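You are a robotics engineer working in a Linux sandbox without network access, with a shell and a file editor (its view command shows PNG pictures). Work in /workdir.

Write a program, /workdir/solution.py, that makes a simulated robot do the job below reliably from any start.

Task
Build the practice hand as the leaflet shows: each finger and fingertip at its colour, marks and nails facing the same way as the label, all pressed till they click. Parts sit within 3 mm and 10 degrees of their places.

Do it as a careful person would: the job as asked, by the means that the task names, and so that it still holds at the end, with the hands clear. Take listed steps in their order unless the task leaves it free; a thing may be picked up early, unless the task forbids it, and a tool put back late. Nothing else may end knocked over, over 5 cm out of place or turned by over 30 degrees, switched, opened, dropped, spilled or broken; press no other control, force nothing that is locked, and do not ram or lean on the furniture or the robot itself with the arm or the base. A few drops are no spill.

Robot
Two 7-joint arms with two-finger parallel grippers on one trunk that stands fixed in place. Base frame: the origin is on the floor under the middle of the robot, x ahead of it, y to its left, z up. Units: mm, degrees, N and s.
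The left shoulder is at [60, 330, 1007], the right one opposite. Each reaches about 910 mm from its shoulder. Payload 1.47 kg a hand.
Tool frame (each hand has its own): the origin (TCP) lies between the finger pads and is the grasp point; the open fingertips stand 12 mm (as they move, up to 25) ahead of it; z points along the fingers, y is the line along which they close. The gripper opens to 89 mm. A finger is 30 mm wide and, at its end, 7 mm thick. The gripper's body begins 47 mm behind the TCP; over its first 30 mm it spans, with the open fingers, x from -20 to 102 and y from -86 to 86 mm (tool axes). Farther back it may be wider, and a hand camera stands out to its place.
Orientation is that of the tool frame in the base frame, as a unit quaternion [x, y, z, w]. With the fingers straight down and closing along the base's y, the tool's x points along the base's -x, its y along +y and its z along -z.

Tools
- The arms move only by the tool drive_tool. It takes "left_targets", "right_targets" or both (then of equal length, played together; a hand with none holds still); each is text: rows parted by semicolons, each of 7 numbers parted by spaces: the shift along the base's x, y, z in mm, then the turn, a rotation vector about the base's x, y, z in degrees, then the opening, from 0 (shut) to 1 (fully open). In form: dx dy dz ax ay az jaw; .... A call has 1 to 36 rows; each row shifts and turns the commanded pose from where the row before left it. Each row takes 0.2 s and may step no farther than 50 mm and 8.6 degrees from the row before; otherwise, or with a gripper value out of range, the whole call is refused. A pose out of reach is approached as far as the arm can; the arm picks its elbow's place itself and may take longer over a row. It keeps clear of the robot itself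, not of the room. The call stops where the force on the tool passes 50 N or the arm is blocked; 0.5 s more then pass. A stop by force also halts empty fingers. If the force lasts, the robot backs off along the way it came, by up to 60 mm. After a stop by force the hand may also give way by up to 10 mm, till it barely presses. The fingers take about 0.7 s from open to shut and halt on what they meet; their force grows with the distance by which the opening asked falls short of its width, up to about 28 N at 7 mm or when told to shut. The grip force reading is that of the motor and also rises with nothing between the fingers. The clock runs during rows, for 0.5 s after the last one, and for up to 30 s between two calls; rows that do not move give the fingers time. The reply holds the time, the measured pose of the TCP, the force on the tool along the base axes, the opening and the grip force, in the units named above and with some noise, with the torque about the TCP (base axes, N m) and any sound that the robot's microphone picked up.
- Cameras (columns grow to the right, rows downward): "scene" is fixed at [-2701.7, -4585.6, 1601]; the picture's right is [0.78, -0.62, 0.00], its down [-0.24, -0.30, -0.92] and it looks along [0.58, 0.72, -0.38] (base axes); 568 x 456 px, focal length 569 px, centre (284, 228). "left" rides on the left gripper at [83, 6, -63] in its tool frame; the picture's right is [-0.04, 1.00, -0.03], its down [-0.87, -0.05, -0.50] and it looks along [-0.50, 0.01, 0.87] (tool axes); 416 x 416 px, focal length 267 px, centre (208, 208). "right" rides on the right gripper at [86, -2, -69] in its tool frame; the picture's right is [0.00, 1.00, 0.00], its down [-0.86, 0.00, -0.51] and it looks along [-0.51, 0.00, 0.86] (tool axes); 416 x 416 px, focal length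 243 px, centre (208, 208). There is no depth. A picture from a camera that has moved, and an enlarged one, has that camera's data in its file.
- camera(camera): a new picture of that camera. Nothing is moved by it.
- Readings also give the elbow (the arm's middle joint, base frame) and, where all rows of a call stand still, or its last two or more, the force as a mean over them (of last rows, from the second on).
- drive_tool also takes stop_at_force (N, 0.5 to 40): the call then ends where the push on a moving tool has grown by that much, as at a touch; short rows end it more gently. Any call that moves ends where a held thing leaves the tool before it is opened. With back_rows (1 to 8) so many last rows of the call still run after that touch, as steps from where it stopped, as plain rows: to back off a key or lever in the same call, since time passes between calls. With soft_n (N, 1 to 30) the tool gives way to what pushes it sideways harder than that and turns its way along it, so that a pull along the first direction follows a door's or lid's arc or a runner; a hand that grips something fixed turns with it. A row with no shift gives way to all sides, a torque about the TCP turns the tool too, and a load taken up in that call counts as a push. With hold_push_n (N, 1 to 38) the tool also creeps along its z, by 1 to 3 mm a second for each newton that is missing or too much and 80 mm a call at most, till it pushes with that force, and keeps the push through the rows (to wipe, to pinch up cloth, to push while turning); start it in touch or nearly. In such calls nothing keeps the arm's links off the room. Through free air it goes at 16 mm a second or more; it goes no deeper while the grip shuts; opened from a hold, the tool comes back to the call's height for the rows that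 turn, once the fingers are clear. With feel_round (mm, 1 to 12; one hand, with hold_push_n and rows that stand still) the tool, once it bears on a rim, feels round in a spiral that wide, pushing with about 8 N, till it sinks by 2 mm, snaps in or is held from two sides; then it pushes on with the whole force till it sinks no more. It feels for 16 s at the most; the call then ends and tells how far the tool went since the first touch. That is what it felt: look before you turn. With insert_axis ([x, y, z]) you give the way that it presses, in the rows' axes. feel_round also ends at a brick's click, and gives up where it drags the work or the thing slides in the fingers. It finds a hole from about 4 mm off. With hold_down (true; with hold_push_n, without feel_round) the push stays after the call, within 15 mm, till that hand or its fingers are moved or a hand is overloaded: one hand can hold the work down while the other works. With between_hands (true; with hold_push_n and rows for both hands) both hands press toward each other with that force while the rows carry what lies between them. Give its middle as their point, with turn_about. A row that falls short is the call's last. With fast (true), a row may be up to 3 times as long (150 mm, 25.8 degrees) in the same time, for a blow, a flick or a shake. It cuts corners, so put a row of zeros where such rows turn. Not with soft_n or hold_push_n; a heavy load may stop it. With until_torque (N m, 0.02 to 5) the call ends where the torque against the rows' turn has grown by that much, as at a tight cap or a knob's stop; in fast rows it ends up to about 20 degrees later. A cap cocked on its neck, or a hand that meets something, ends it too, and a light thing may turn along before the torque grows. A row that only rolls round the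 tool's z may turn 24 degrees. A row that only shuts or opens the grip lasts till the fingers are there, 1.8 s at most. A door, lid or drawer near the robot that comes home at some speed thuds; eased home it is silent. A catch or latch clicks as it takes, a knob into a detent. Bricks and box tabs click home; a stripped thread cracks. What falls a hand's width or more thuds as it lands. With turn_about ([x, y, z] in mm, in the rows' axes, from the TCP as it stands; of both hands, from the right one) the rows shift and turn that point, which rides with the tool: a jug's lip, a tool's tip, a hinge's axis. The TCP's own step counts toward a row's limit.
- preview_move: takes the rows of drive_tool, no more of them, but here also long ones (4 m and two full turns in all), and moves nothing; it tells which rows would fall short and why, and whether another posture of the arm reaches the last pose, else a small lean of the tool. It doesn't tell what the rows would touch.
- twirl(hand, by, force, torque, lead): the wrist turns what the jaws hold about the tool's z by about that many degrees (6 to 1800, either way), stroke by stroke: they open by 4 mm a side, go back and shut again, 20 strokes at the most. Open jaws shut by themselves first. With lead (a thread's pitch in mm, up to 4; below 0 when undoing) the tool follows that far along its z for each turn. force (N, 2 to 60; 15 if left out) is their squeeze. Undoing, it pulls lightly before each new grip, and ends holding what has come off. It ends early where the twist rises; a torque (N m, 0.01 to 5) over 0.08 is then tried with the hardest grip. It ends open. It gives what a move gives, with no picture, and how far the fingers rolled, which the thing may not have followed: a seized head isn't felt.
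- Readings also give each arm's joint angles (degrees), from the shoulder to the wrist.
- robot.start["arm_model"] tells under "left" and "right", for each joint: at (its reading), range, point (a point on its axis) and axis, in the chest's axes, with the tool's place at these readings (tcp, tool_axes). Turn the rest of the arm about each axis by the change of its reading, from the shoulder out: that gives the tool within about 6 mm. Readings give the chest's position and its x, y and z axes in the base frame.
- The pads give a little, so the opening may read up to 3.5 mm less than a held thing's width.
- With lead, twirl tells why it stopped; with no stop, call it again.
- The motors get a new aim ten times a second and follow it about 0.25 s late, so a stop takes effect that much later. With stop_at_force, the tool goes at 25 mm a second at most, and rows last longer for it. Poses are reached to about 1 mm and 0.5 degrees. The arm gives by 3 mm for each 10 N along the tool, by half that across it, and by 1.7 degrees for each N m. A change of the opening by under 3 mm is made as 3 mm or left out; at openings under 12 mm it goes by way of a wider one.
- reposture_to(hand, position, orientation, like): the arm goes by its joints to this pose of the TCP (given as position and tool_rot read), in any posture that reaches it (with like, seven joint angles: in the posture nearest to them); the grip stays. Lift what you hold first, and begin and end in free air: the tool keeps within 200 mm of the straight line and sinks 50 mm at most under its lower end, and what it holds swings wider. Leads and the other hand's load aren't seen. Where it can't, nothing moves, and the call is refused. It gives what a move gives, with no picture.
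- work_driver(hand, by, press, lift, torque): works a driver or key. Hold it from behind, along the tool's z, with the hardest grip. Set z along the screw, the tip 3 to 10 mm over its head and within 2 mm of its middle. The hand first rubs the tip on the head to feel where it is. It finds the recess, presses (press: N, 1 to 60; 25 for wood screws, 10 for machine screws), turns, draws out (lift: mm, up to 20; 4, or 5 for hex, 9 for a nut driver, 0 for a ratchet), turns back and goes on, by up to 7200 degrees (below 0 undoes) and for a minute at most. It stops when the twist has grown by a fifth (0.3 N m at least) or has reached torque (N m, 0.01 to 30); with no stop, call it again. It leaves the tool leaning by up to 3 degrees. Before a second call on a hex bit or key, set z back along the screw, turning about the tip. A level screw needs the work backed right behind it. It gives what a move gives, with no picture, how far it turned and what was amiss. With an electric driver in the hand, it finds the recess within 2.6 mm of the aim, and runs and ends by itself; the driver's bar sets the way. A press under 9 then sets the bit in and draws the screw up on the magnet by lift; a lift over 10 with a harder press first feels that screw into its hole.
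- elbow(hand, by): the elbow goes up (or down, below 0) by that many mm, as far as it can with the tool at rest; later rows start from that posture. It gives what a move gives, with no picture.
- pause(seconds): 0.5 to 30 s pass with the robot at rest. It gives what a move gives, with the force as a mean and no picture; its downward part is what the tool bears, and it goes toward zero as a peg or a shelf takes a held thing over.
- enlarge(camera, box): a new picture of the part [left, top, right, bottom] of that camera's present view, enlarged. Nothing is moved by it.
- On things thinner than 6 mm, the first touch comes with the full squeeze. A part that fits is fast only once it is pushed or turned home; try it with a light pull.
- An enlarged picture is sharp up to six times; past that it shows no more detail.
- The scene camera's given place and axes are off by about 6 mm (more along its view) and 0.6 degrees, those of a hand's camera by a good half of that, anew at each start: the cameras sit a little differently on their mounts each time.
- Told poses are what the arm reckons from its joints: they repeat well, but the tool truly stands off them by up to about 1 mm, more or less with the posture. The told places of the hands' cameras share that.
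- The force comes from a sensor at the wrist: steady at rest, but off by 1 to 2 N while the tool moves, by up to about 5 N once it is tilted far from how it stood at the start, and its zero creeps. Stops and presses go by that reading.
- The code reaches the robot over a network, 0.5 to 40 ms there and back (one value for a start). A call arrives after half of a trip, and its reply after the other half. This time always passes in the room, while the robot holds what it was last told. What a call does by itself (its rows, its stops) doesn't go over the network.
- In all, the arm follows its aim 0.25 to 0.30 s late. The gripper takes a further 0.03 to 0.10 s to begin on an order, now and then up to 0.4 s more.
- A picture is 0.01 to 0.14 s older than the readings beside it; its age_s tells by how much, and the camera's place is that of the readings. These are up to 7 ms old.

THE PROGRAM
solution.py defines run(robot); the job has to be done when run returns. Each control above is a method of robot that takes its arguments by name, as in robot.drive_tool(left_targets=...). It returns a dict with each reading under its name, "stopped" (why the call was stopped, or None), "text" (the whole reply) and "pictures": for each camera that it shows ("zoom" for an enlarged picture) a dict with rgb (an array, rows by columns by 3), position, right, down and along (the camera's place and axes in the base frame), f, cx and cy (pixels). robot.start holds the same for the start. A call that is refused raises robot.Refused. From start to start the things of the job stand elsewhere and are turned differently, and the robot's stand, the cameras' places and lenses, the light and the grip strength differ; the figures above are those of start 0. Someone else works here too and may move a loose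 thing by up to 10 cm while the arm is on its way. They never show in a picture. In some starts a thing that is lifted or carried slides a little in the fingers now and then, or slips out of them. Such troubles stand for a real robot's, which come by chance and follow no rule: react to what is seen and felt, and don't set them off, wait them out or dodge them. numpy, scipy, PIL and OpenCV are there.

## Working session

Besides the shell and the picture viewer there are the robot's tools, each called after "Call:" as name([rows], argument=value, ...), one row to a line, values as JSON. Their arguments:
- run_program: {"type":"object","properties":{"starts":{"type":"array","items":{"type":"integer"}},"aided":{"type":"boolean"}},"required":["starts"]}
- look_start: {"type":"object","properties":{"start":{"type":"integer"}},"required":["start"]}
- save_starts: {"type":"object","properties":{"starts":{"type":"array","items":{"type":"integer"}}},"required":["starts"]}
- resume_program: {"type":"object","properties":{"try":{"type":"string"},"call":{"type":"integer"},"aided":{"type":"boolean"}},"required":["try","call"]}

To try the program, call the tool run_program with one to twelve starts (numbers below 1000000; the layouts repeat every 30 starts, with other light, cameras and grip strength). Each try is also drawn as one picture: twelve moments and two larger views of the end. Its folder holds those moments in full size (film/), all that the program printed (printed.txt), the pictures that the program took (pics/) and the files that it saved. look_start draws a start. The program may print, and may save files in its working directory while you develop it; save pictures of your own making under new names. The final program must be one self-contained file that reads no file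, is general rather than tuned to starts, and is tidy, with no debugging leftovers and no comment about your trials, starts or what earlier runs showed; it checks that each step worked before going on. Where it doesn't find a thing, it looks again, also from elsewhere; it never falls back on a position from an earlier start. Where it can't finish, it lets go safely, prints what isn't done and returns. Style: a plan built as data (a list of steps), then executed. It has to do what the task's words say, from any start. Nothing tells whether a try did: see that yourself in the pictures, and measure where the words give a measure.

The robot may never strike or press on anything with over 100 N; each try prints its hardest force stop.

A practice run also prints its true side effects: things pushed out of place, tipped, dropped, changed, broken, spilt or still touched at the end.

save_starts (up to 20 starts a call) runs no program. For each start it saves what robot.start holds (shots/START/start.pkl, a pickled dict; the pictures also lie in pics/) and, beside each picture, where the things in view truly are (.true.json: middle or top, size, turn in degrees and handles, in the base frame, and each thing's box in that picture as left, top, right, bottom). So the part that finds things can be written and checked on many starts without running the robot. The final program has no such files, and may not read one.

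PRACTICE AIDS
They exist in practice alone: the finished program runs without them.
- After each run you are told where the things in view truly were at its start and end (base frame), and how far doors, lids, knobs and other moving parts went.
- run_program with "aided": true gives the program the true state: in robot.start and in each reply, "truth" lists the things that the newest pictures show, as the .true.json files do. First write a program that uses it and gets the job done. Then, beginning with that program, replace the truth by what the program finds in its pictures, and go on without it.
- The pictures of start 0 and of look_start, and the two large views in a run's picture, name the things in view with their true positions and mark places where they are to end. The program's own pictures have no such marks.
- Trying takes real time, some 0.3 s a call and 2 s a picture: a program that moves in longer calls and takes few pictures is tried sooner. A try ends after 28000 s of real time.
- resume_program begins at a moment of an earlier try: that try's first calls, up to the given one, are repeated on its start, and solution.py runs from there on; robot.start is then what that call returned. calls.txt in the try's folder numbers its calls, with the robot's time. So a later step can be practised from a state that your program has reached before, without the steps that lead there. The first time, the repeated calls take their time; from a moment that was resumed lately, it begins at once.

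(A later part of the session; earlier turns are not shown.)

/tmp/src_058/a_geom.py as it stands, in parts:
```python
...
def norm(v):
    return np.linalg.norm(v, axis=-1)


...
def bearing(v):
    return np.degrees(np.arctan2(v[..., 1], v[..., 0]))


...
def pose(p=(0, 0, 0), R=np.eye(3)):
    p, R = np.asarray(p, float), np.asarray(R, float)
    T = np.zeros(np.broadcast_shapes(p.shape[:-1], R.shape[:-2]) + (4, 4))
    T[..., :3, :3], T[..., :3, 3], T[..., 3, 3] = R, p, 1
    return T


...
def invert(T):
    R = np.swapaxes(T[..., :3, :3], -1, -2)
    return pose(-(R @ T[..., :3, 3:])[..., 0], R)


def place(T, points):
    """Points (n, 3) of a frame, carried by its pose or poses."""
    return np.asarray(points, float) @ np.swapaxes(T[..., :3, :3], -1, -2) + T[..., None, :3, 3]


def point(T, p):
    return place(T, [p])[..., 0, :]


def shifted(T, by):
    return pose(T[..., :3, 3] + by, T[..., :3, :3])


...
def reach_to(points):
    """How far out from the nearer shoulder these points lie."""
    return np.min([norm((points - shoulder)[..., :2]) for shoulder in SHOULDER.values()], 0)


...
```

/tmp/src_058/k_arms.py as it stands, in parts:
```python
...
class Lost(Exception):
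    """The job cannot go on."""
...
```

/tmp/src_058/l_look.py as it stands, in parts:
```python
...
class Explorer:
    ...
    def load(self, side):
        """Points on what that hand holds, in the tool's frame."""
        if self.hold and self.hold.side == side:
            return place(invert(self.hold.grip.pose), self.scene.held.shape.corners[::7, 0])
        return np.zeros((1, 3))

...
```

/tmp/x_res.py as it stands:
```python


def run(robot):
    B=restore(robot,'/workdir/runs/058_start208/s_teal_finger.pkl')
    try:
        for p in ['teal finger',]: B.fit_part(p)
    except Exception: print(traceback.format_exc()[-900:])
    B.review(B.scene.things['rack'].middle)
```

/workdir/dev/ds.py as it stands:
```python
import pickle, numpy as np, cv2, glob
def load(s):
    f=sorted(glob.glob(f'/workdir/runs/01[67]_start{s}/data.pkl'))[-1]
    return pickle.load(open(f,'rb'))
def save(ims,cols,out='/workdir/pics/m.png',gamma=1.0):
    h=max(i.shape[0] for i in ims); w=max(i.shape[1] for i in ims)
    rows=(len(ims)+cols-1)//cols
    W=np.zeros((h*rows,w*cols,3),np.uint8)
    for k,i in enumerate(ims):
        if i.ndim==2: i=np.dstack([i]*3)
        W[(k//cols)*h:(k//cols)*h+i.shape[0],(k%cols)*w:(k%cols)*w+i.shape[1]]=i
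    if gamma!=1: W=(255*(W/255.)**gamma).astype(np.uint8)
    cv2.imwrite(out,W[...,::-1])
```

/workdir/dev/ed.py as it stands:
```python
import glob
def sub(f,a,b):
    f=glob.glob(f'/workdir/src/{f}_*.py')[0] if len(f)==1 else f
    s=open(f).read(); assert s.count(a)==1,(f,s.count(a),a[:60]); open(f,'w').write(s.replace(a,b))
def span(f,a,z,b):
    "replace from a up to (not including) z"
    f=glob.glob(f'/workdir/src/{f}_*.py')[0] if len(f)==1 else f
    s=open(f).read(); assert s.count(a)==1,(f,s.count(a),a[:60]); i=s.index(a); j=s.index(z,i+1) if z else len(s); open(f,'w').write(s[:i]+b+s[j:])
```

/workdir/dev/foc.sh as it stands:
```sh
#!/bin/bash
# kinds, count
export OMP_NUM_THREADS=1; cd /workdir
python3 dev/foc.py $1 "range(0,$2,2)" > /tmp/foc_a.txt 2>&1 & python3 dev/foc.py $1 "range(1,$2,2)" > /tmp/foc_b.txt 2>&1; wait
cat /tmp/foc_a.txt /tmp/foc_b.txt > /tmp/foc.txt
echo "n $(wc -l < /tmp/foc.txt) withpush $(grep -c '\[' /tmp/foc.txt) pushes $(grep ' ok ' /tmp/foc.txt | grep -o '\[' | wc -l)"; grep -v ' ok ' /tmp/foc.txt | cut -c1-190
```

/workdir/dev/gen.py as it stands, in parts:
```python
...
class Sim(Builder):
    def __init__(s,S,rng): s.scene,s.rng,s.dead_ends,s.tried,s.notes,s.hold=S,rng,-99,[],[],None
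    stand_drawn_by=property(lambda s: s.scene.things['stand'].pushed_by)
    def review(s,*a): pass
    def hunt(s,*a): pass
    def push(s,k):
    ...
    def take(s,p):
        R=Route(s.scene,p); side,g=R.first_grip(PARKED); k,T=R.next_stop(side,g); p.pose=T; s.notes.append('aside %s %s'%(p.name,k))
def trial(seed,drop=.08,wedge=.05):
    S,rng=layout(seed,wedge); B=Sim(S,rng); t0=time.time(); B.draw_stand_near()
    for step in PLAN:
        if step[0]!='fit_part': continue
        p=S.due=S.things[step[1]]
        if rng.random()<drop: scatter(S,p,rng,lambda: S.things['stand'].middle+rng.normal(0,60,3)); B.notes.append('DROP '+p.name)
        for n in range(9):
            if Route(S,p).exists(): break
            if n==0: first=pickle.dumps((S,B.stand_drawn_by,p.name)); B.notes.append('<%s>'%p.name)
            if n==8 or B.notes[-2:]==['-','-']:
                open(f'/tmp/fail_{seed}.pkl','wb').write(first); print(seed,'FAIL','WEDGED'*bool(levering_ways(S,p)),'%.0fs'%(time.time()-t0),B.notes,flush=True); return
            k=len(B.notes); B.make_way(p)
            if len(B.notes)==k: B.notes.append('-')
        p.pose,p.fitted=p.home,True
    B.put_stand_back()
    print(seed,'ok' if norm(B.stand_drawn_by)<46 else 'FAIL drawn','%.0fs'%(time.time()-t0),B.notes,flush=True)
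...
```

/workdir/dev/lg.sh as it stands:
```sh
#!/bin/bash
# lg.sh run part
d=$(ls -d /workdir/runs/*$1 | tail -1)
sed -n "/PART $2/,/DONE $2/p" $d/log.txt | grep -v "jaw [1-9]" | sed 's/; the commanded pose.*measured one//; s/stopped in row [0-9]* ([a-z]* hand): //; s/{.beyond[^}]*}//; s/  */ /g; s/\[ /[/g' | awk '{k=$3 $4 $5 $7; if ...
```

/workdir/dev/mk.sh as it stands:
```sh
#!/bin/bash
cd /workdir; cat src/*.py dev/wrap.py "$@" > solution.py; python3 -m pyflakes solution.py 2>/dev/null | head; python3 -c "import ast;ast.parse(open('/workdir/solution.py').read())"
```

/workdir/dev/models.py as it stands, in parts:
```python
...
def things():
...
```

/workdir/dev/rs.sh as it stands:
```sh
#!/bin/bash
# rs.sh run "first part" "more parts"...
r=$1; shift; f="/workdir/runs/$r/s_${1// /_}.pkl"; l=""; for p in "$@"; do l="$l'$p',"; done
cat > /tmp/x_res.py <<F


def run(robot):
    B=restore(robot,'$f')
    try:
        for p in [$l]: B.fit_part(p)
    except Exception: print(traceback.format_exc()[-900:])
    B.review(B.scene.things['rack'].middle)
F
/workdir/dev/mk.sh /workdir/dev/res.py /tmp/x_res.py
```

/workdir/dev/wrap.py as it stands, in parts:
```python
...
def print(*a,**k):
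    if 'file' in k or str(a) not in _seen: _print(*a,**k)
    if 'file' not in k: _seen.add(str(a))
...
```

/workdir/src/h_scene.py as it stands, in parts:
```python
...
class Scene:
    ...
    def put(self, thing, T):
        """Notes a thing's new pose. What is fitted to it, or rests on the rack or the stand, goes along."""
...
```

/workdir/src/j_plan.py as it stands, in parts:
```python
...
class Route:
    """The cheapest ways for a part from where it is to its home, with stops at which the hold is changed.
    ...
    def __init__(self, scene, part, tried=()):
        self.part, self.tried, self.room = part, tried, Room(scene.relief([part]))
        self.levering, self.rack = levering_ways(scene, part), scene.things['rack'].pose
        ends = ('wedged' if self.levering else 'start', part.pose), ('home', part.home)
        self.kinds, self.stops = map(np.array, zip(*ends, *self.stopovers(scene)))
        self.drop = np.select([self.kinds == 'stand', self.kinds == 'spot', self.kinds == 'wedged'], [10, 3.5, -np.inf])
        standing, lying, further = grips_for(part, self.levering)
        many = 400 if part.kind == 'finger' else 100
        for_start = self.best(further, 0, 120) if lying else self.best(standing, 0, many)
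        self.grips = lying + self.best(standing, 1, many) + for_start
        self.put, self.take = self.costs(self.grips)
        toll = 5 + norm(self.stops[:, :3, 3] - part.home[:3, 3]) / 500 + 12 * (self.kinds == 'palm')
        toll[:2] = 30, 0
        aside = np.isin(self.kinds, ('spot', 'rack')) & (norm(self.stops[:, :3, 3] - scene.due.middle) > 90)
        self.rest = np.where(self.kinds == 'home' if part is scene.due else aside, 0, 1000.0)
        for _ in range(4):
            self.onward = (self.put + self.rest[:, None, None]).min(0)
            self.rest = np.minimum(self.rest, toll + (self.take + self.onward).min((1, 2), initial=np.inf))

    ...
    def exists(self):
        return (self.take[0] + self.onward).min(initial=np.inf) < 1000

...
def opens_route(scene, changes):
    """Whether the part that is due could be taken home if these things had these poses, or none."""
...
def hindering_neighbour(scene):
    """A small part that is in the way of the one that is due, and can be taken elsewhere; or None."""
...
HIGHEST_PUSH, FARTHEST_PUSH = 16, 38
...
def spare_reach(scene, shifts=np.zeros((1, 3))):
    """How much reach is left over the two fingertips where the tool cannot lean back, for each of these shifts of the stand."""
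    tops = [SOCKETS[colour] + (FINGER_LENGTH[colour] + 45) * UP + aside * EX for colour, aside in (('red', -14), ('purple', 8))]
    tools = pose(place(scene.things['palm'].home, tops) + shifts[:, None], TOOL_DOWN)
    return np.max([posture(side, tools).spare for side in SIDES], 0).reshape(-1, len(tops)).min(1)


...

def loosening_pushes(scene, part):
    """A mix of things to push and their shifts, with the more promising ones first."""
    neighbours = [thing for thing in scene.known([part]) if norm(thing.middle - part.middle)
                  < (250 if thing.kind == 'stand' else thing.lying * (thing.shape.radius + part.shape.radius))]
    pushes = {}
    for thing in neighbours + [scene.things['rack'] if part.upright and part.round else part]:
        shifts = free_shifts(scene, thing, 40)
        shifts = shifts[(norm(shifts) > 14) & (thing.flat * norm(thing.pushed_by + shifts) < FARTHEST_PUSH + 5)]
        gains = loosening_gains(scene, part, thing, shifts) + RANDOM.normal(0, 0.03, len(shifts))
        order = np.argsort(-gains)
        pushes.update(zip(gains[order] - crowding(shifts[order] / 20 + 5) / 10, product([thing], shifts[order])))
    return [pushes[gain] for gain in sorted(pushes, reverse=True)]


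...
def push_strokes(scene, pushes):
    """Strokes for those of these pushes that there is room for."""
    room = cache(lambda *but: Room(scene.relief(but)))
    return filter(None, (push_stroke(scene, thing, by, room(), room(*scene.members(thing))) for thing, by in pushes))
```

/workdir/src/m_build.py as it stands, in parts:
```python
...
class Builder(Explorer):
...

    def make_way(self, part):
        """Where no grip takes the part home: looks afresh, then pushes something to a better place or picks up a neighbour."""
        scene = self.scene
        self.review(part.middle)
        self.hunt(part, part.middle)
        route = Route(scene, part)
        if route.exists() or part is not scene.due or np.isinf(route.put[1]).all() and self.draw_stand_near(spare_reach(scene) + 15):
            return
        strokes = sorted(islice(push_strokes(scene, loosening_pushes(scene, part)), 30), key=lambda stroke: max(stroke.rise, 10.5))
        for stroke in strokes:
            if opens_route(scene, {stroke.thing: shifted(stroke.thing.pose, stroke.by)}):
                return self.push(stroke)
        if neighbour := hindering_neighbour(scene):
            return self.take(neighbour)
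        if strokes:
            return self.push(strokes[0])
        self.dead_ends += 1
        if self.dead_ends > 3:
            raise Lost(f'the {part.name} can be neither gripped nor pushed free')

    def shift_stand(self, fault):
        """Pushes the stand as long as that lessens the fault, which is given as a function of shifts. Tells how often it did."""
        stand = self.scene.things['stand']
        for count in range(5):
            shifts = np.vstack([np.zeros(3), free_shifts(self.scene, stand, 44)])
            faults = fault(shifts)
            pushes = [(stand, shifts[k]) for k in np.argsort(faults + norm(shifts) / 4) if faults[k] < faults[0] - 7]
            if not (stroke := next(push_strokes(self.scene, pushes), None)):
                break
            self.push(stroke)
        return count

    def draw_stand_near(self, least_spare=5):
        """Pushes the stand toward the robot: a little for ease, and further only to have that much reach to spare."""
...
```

```bash
cd /workdir && dev/lg.sh 060_start208 "teal finger"; dev/rs.sh 058_start208 "pink finger"
```

```text
263 c93 PART teal finger
263 c93 grip right w17 lean 32 twist -143 padend [7.3 7.3 42.8] total 19.7
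278 c97 see v501 teal finger 0.70 d[0. -0.4 0. ] r[-0.2 -0. 1.7] err[0 -3 -1]
287 c100 feel None off [-0.7 0.4 0.7] F [0.3 -0.1 0.6]
290 c102 jaw 0 -> 16.7 F [-0.3 0.1 0.3]
290 c103 inhand v502 0.61 d[0.6 0.5 0.9] r[-0.1 0. 0.2] err[0 -2 -1]
295 c104 push 24.0 moved [3.4 12. -1.4] 11.5deg F [-13.9 -4. 24. ] op 17.1
299 c105 push 24.0 moved [2.9 13.5 -1.9] 11.5deg F [-13.4 -7.1 24.4] op 17.1
302 c106 push 24.0 moved [2.5 13.1 -3.8] 11.5deg F [-10.1 -9.2 23.1] op 17.1
304 c107 push 24.0 moved [2.3 11.9 -6.5] 11.4deg F [-7.4 -9.3 22. ] op 17.1
307 c108 push 23.07102721674527 moved [1.8 10.5 -8.7] 11.7deg F [-4.1 -8.4 20.2] op 17.1
309 c109 push 17.0 moved [1.3 13.6 -10.8] 10.3deg F [-3.4 -2.7 18. ] op 17.1
312 c110 push 2 moved [-3.8 1. 0.4] 0.6deg F [0.4 0.3 1.7] op 17.1
320 c113 inhand v503 0.68 d[-4.3 -6. 1.5] r[-6.8 4.1 0.8] err[0 -2 -1]
322 c114 next rack [733.2 -305.8 784.4] z[0 0 100] yaw-98 lean 40 twist 124 cam low
333 c117 see v504 rack 0.38 d[-0.7 1.7 -0.1] r[-0. 0. 0.7] err[0 -2 -1]
336 c119 inhand v505 0.60 d[-0.1 0. -0.1] r[0.1 0.1 0.8] err[0 -1 -1]
336 c119 refine rack d[0.5 -0.2 0.4] r[-0. 0.3 0.3]
342 c121 feel 0.6 off [0.2 0. 0.6] F [0.7 -0.2 1. ]
357 c129 see v507 teal finger 0.75 d[-0.6 0.6 -0. ] r[-0. -0.3 -0.1] err[0 -2 -2]
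357 c129 grip right w17 lean 0 twist 6 padend [2.1 -7.7 34.9] total 1.2
363 c132 see v508 teal finger 0.63 d[-0.1 0.2 0.5] r[-0.2 -0.1 0.5] err[1 -2 -1]
372 c135 feel None off [-0.3 -0.3 -0.2] F [0.5 0. 0.5]
374 c137 jaw 0 -> 16.7 F [0.9 -0.1 1.1]
374 c138 inhand v509 0.53 d[0.4 -0.1 0.1] r[0.2 0.3 0.4] err[0 -2 -2]
379 c140 next home [645. -31. 902.5] z[0 0 100] yaw-38 lean 1 twist 40 cam low
384 c142 see v510 stand 0.64 d[2.1 0.2 -0.3] r[-0.1 -0. 0.1] 
387 c144 inhand v511 0.48 d[-0. 0. 0.1] r[0.1 0.1 -0.2] err[1 -2 -2]
387 c144 refine palm d[0.3 0.2 -0.5] r[0.4 -0. 0.3]
393 c146 feel 1.5 off [0.5 0.3 1.5] F [0.4 -0.2 1. ]
396 c147 push 16 moved [0.2 0.2 -0.5] 1.0deg F [-1.1 -0.6 15.2] op 16.7
396 c148 ! ['heard: snap']
399 c148 push 25 moved [-0.5 -1. -1. ] 0.7deg F [-1.7 -0.7 25.2] op 16.7
402 c149 push 3 moved [0.1 0.2 0. ] 0.8deg F [2.1 0.5 2.8] op 16.7
406 c151 DONE teal finger
```

Call:
resume_program(try="058_start208", call=259, aided=true)

```text
start 208: the program ran to its end; ended at 1034 s after 154 calls; force stops 0; side effects: none; picture: runs/061_start208/film.png
truly, at the start (base frame, mm): practice hand stand middle [666.0, -2.0, 790.0], turned -43.0 degrees; plastic palm middle [719.0, 117.0, 829.0], turned -14.0 degrees; plastic thumb middle [597.0, -231.0, 775.0], turned 143.0 degrees; plastic index finger middle [803.0, -142.0, 781.0], turned 48.0 degrees; plastic long finger middle [726.0, -353.0, 814.0], turned -8.0 degrees; plastic ring finger middle [746.0, -205.0, 811.0], turned -98.0 degrees; plastic little finger middle [710.0, -249.0, 781.0], turned -29.0 degrees; red fingertip middle [694.0, -300.0, 781.0], turned -119.0 degrees; yellow fingertip middle [637.0, -196.0, 781.0], turned 157.0 degrees; teal fingertip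 middle [641.0, -116.0, 781.0], turned 104.0 degrees; purple fingertip middle [663.0, -322.0, 781.0], turned 18.0 degrees; pink fingertip middle [670.0, -231.0, 781.0], turned -151.0 degrees
truly, at the end (base frame, mm): practice hand stand middle [674.0, -12.0, 790.0], turned -34.0 degrees; plastic palm middle [661.0, -3.0, 847.0], turned -34.0 degrees; plastic thumb middle [619.0, 26.0, 875.0], turned -34.0 degrees; plastic ring finger middle [750.0, -208.0, 811.0], turned -98.0 degrees; red fingertip middle [690.0, -316.0, 781.0], turned -119.0 degrees; yellow fingertip middle [708.0, -148.0, 781.0], turned -150.0 degrees; teal fingertip middle [733.0, -94.0, 775.0], turned 140.0 degrees; purple fingertip middle [666.0, -324.0, 781.0], turned 17.0 degrees; pink fingertip middle [630.0, -413.0, 784.0], turned 150.0 degrees; pink parts board middle [703.0, -251.0, 776.0], turned -98.0 degrees; gel brush middle [863.0, -84.0, 771.0], turned -101.0 degrees; gel brush middle [891.0, -123.0, 771.0], turned -96.0 degrees; cotton pad middle [872.0, -336.0, 771.0], its own corners [[845.0, -304.0, 770.0], [840.0, -353.0, 770.0], [899.0, -368.0, 770.0], [904.0, -318.0, 770.0]], 100% lying open; gel brush middle [924.0, -128.0, 771.0], turned -98.0 degrees; cotton pad middle [863.0, -404.0, 770.0], its own corners [[831.0, -377.0, 770.0], [835.0, -427.0, 770.0], [895.0, -431.0, 770.0], [892.0, -381.0, 770.0]], 100% lying open; top coat pot middle [976.0, -215.0, 776.0], turned -107.0 degrees
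truly, parts that move: acetone pump slides from 0 (shut) to 8 (open) mm: -0 at the start, -0 to -0 on the way, -0 at the end
pink finger: there was no room to take it
```

```bash
cd /workdir && dev/lg.sh 061_start208 "pink finger" | grep -v " see " | head -50
```

```text
643 c259 PART pink finger
643 c259 grip right w17 lean 10 twist 54 padend [-3.8 0.9 -3.7] total 16.9
668 c271 HUNT pink finger [716.4 -257.4 780.4]
722 c278 jaw 0 -> 0.0 F [0.8 0.1 0.6]
732 c280 feel None off [-0.8 0.1 0.4] F [0.9 0. 0.5]
742 c284 HUNT stand [678.3 -15.9 788.3]
758 c291 PUSHED stand [20.6 24.5 0. ] [19.8 26.6 0.8]
758 c291 SETBACK there was no room to take it
777 c300 HUNT pink finger [715.9 -257.1 780.4]
795 c306 SETBACK there was no room to take it
822 c315 HUNT pink finger [716.2 -257.4 780.8]
838 c321 grip right w17 lean 1 twist -41 padend [0. 8. 1.5] total 2.4
852 c324 grip right w17 lean 0 twist -44 padend [0. 8. 1.5] total 2.4
861 c327 feel -0.7 off [0.3 0.5 -0.7] F [0.4 -0.2 1.6]
863 c329 jaw 0 -> 16.0 F [0.9 0. 0.9]
863 c330 inhand v527 0.51 d[0.3 -0.5 0.2] r[-2.5 -0.6 2.4] err[0 -2 -1]
868 c332 SETBACK there was no room to take it
870 c333 next spot [630. -415. 765.1] z[0 0 100] yaw150 lean 3 twist 67 cam low
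874 c335 inhand v528 0.60 d[0.2 0.6 0.6] r[2.2 0.3 -2.6] err[0 -2 -1]
879 c336 feel 1.0 off [0.1 -0.5 1. ] F [0.2 0. 1.2]
882 c338 grip right w17 lean 60 twist 64 padend [6.2 -6.5 9. ] total 26.2
896 c344 feel -2.1 off [-0. -0.2 -2.1] F [0.3 0.1 1.4]
898 c346 jaw 0 -> 17.5 F [0.7 -0.3 1.2]
898 c347 inhand v530 0.57 d[0.1 0.1 -0.2] r[0.1 -0.1 1.1] err[0 -1 -2]
902 c349 next spot [606. -510.5 774.2] z[50 87 0] yaw-30 lean 60 twist 85 cam high
907 c351 inhand v531 0.56 d[0.3 -0.3 -0.1] r[0.3 0. -0.2] err[0 -1 -1]
911 c352 feel 1.1 off [-0.2 -0. 1.1] F [0.4 0. 1.2]
914 c354 grip right w17 lean 30 twist 76 padend [0.8 -0.6 14.5] total 12.0
921 c358 grip right w17 lean 31 twist 75 padend [0.9 -0.4 14.5] total 12.0
929 c361 feel -1.4 off [0.2 0.1 -1.4] F [0.5 0.4 1.7]
931 c363 jaw 0 -> 17.5 F [1. 0.2 1.1]
931 c364 inhand v533 0.42 d[0.1 -0.1 -0.1] r[0.1 0.4 -0. ] err[-1 -2 -2]
936 c366 next rack [729.1 -357.9 784.3] z[0 0 100] yaw-98 lean 60 twist 60 cam high
944 c370 inhand v535 0.46 d[0.2 -0.1 0.8] r[-0. 0. -0.4] err[0 -2 0]
944 c370 refine rack d[0. -0. -0.2] r[-0.1 0.1 -0.1]
950 c372 feel 1.4 off [0.4 -0.7 1.4] F [0.9 0.1 1.6]
966 c380 grip right w17 lean 10 twist 9 padend [2. -7.5 17.5] total 3.5
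980 c386 feel None off [-0. -0.4 0.1] F [0.7 0.3 1.5]
982 c388 jaw 0 -> 17.1 F [1.1 0.2 1.5]
982 c389 inhand v539 0.55 d[0.5 -0.3 0.2] r[0. 0.7 2.1] err[0 -2 -2]
987 c391 next home [704.2 -31.7 902.4] z[-1 1 100] yaw-33 lean 9 twist 46 cam high
995 c395 inhand v541 0.51 d[0. 0.2 0.2] r[0.1 -0.2 -0. ] err[1 -2 -2]
995 c395 refine palm d[-0.1 0.7 -0.2] r[0.4 0.1 -0. ]
1000 c397 feel 9.4 off [0.2 -0.1 9.4] F [0.9 0.3 1.1]
1003 c398 push 10 moved [-0.1 -0.1 -8.5] 0.6deg F [-0.6 -0.2 9.9] op 17.1
1007 c399 push 16 moved [-0.1 -0.2 -0.2] 0.5deg F [-1.4 -0.8 15.8] op 17.1
1007 c400 ! ['heard: snap']
1010 c400 push 25 moved [-0.4 -0.3 -1.5] 1.3deg F [-1.2 -1.3 24.9] op 17.1
1013 c401 push 3 moved [-0.1 0.4 0.3] 1.7deg F [2.8 1.6 3.8] op 17.1
1016 c403 DONE pink finger
```

```bash
cd /workdir && export OMP_NUM_THREADS=1 && cat > /tmp/e.py <<'E'
exec(open('/workdir/dev/ed.py').read())
span('m',"    def make_way(self, part):","    def shift_stand",'''    def make_way(self, part):
        """Where no grip takes the part home: looks afresh, then picks up a neighbour or pushes something to a better place."""
        scene = self.scene
        self.review(part.middle)
        self.hunt(part, part.middle)
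        route = Route(scene, part)
        if route.exists() or part is not scene.due:
            return
        if np.isinf(route.put[1]).all() and self.draw_stand_near(spare_reach(scene) + 15):
            return
        if neighbour := hindering_neighbour(scene):
            return self.take(neighbour)
        strokes = sorted(islice(push_strokes(scene, loosening_pushes(scene, part)), 30), key=lambda stroke: max(stroke.rise, 10.5))
        if strokes:
            helpful = (stroke for stroke in strokes if opens_route(scene, {stroke.thing: shifted(stroke.thing.pose, stroke.by)}))
            return self.push(next(helpful, strokes[0]))
        self.dead_ends += 1
        if self.dead_ends > 3:
            raise Lost(f'the {part.name} can be neither gripped nor pushed free')

''')
E
python3 /tmp/e.py; dev/mk.sh; (dev/foc.sh drop,crowd,wedge 40 > /tmp/foc_out.txt 2>&1 &) ; sleep 500; cat /tmp/foc_out.txt; cat /tmp/foc_a.txt /tmp/foc_b.txt | grep -E "aside|FAIL|Error" | cut -c1-200; cat /tmp/foc_a.txt /tmp/foc_b.txt | wc -l
```

```text
n 120 withpush 5 pushes 5
drop16 FAIL pink finger 123s stand [34 12];stand [  0 -16];-;-
wedge18 FAIL yellow finger 28s aside purple finger rack;aside purple finger rack;aside purple finger rack;aside purple finger rack;aside purple finger rack;aside purple finger rack;aside pur
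drop15 FAIL purple tip 103s stand [  5 -15];stand [16  0];stand [21 12];-;-
drop16 FAIL pink finger 123s stand [34 12];stand [  0 -16];-;-
crowd24 ok teal tip 6s aside pink tip spot
wedge12 ok yellow finger 4s aside purple finger rack
wedge18 FAIL yellow finger 28s aside purple finger rack;aside purple finger rack;aside purple finger rack;aside purple finger rack;aside purple finger rack;aside purple finger rack;aside purple finger
wedge22 ok yellow finger 3s aside purple finger rack
wedge34 ok yellow finger 4s aside purple finger rack
drop15 FAIL purple tip 103s stand [  5 -15];stand [16  0];stand [21 12];-;-
crowd33 ok teal tip 6s aside purple tip spot
wedge19 ok yellow finger 4s aside purple finger rack
120
```

```bash
cd /workdir && export OMP_NUM_THREADS=1 && cat > /tmp/e.py <<'E'
exec(open('/workdir/dev/ed.py').read())
sub('j',"""        aside = np.isin(self.kinds, ('spot', 'rack')) & (norm(self.stops[:, :3, 3] - scene.due.middle) > 90)
""","""        gaps = norm(point(self.stops, part.shape.middle) - scene.due.middle) - part.shape.radius - scene.due.shape.radius
        aside = np.isin(self.kinds, ('spot', 'rack')) & (gaps > 40)
""")
E
python3 /tmp/e.py; cat dev/fv.py; cat > /tmp/t_f.py <<'E'
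exec(open('/workdir/dev/lib.py').read())
for n in ('drop15','drop16'):
    S,d,name=pickle.load(open(f'/tmp/fail_{n}.pkl','rb')); p=S.things[name]
    print(n,name,p.middle,p.pose[:3,2],'stand',S.things['stand'].middle,bearing(S.things['stand'].pose[:3,0]),d,reach_to(p.middle),(invert(S.things['stand'].pose)@p.pose)[:3,3])
E
python3 /tmp/t_f.py; python3 dev/foc.py wedge "[18]"
```

```text
exec(open('/workdir/dev/gen.py').read().split("if __name__")[0])
def top(S,p,half=230,extra=()):
    h=S.relief()-S.table
    im=cv2.applyColorMap((np.sqrt(h.clip(0,280)/280)*255).astype(np.uint8),cv2.COLORMAP_TURBO)[...,::-1].copy()
    im[abs(S.inland)<1]=255
    g=zone_grid(1,0); r=reach_to(g)
    for q in (600,700): im[abs(r-q)<.6]=(160,160,160)
    im[heights_of(place(p.pose,p.shape.corners),0)>0]=(255,255,255)
    for q in extra: cv2.circle(im,tuple(int(v) for v in cells(q)[::-1]),3,(255,0,0),-1)
    cv2.circle(im,tuple(int(v) for v in cells(p.pose[:3,3])[::-1]),3,(255,0,255),-1)
    i,j=cells(p.middle); im=np.pad(im,((half,half),(half,half),(0,0)))
    return cv2.resize(im[i:i+2*half,j:j+2*half][::-1,::-1],(416,416),interpolation=cv2.INTER_AREA)
if __name__=='__main__':
    ims=[]
    for n in sys.argv[1:]:
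        S,d,name=pickle.load(open(f'/tmp/fail_{n}.pkl','rb')); p=S.things[name]
        im=top(S,p); cv2.putText(im,f'{n} {name}',(4,18),0,.6,(255,255,0),2); ims.append(im)
        R=Route(S,p); print(n,name,p.middle,'reach',reach_to(p.middle).round(),'drawn',d,'take',np.isfinite(R.take[0]).sum(),'home',np.isfinite(R.put[1]).sum(),'rest',(R.rest<1000).sum(),len(R.rest))
    save(ims,4)
drop15 purple tip [719.8   54.87 769.43] [0.79 0.61 0.  ] stand [661.2   -8.24 785.87] -102.40910191973364 [0. 0. 0.] 714.863569222104 [-60.68  32.59   6.42]
drop16 pink finger [724.75 202.8  795.98] [-0.6  0.8  0. ] stand [677.02 177.25 791.61] 97.61656327047858 [0. 0. 0.] 676.8112691107443 [  3.31 -59.43  27.38]
wedge18 ok yellow finger 13s aside purple finger rack;stand [40  0]
```

```bash
cd /workdir && export OMP_NUM_THREADS=1 && cat > /tmp/e.py <<'E'
exec(open('/workdir/dev/ed.py').read())
sub('j','''def loosening_pushes(scene, part):
    """A mix of things to push and their shifts, with the more promising ones first."""
''','''def loosening_pushes(scene, part, leeway):
    """A mix of things to push and their shifts, the more promising ones first. The stand may for now go that much too far."""
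''')
sub('j',"""        shifts = shifts[(norm(shifts) > 14) & (thing.flat * norm(thing.pushed_by + shifts) < FARTHEST_PUSH + 5)]
""","""        farthest = FARTHEST_PUSH + 5 + leeway * (thing.kind == 'stand')
        shifts = shifts[(norm(shifts) > 14) & (thing.flat * norm(thing.pushed_by + shifts) < farthest)]
""")
sub('m',"""        strokes = sorted(islice(push_strokes(scene, loosening_pushes(scene, part)), 30), key=lambda stroke: max(stroke.rise, 10.5))
""","""        pushes = loosening_pushes(scene, part, 35 * self.dead_ends)
        strokes = sorted(islice(push_strokes(scene, pushes), 30), key=lambda stroke: max(stroke.rise, 10.5))
""")
sub('/workdir/dev/gen.py',"S,rng,-99","S,rng,0")
sub('/workdir/dev/foc.py',"for n in range(9):","for n in range(15):")
sub('/workdir/dev/foc.py',"n==8 or B.notes[-2:]==['-','-']","n==14 or B.dead_ends>3")
E
python3 /tmp/e.py; python3 dev/foc.py drop "[15]" & python3 dev/foc.py drop "[16]"; wait
```

```text
drop15 FAIL drawn purple tip 136s stand [  5 -15];stand [20  0];stand [14  8];-;stand [ 31 -26];stand [-6 32]
drop16 FAIL pink finger 277s stand [34 12];stand [  0 -16];-;stand [ 10 -12];stand [12 10];-;-;-
```

```bash
cd /workdir && export OMP_NUM_THREADS=1 && python3 dev/fv.py drop15 drop16
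```

```text
drop15 purple tip [719.8   54.87 769.43] reach 715.0 drawn [0. 0. 0.] take 0 home 12 rest 110 155
drop16 pink finger [724.75 202.8  795.98] reach 677.0 drawn [0. 0. 0.] take 0 home 446 rest 50 77
```

View /workdir/pics/m.png

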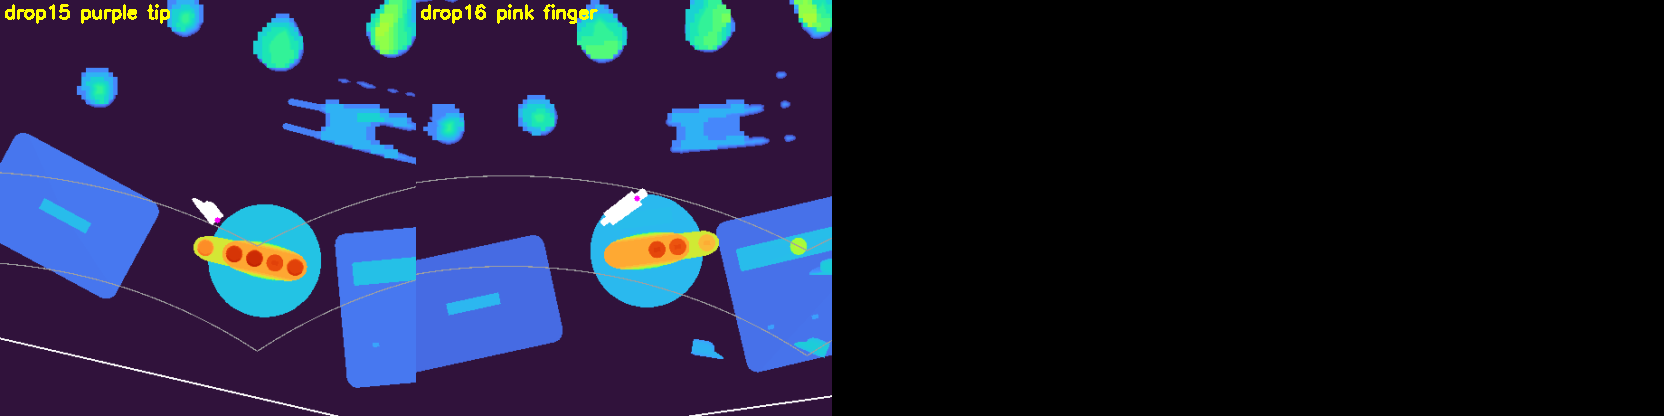

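```bash
cd /workdir && export OMP_NUM_THREADS=1 && cat > /tmp/e.py <<'E'
exec(open('/workdir/dev/ed.py').read())
sub('j','''def loosening_pushes(scene, part, leeway):
    """A mix of things to push and their shifts, the more promising ones first. The stand may for now go that much too far."""
''','''def loosening_pushes(scene, part):
    """A mix of things to push and their shifts, with the more promising ones first."""
''')
sub('j',"""        farthest = FARTHEST_PUSH + 5 + leeway * (thing.kind == 'stand')
        shifts = shifts[(norm(shifts) > 14) & (thing.flat * norm(thing.pushed_by + shifts) < farthest)]
""","""        shifts = shifts[(norm(shifts) > 14) & (thing.flat * norm(thing.pushed_by + shifts) < FARTHEST_PUSH + 5)]
""")
sub('m',"""        pushes = loosening_pushes(scene, part, 35 * self.dead_ends)
""","""        pushes = loosening_pushes(scene, part)
""")
E
python3 /tmp/e.py; dev/mk.sh; rm -rf /tmp/src_062; cp -r src /tmp/src_062; df -h /workdir | tail -1
```

```text
/dev/vda        252G   22G   60G  27% /
```

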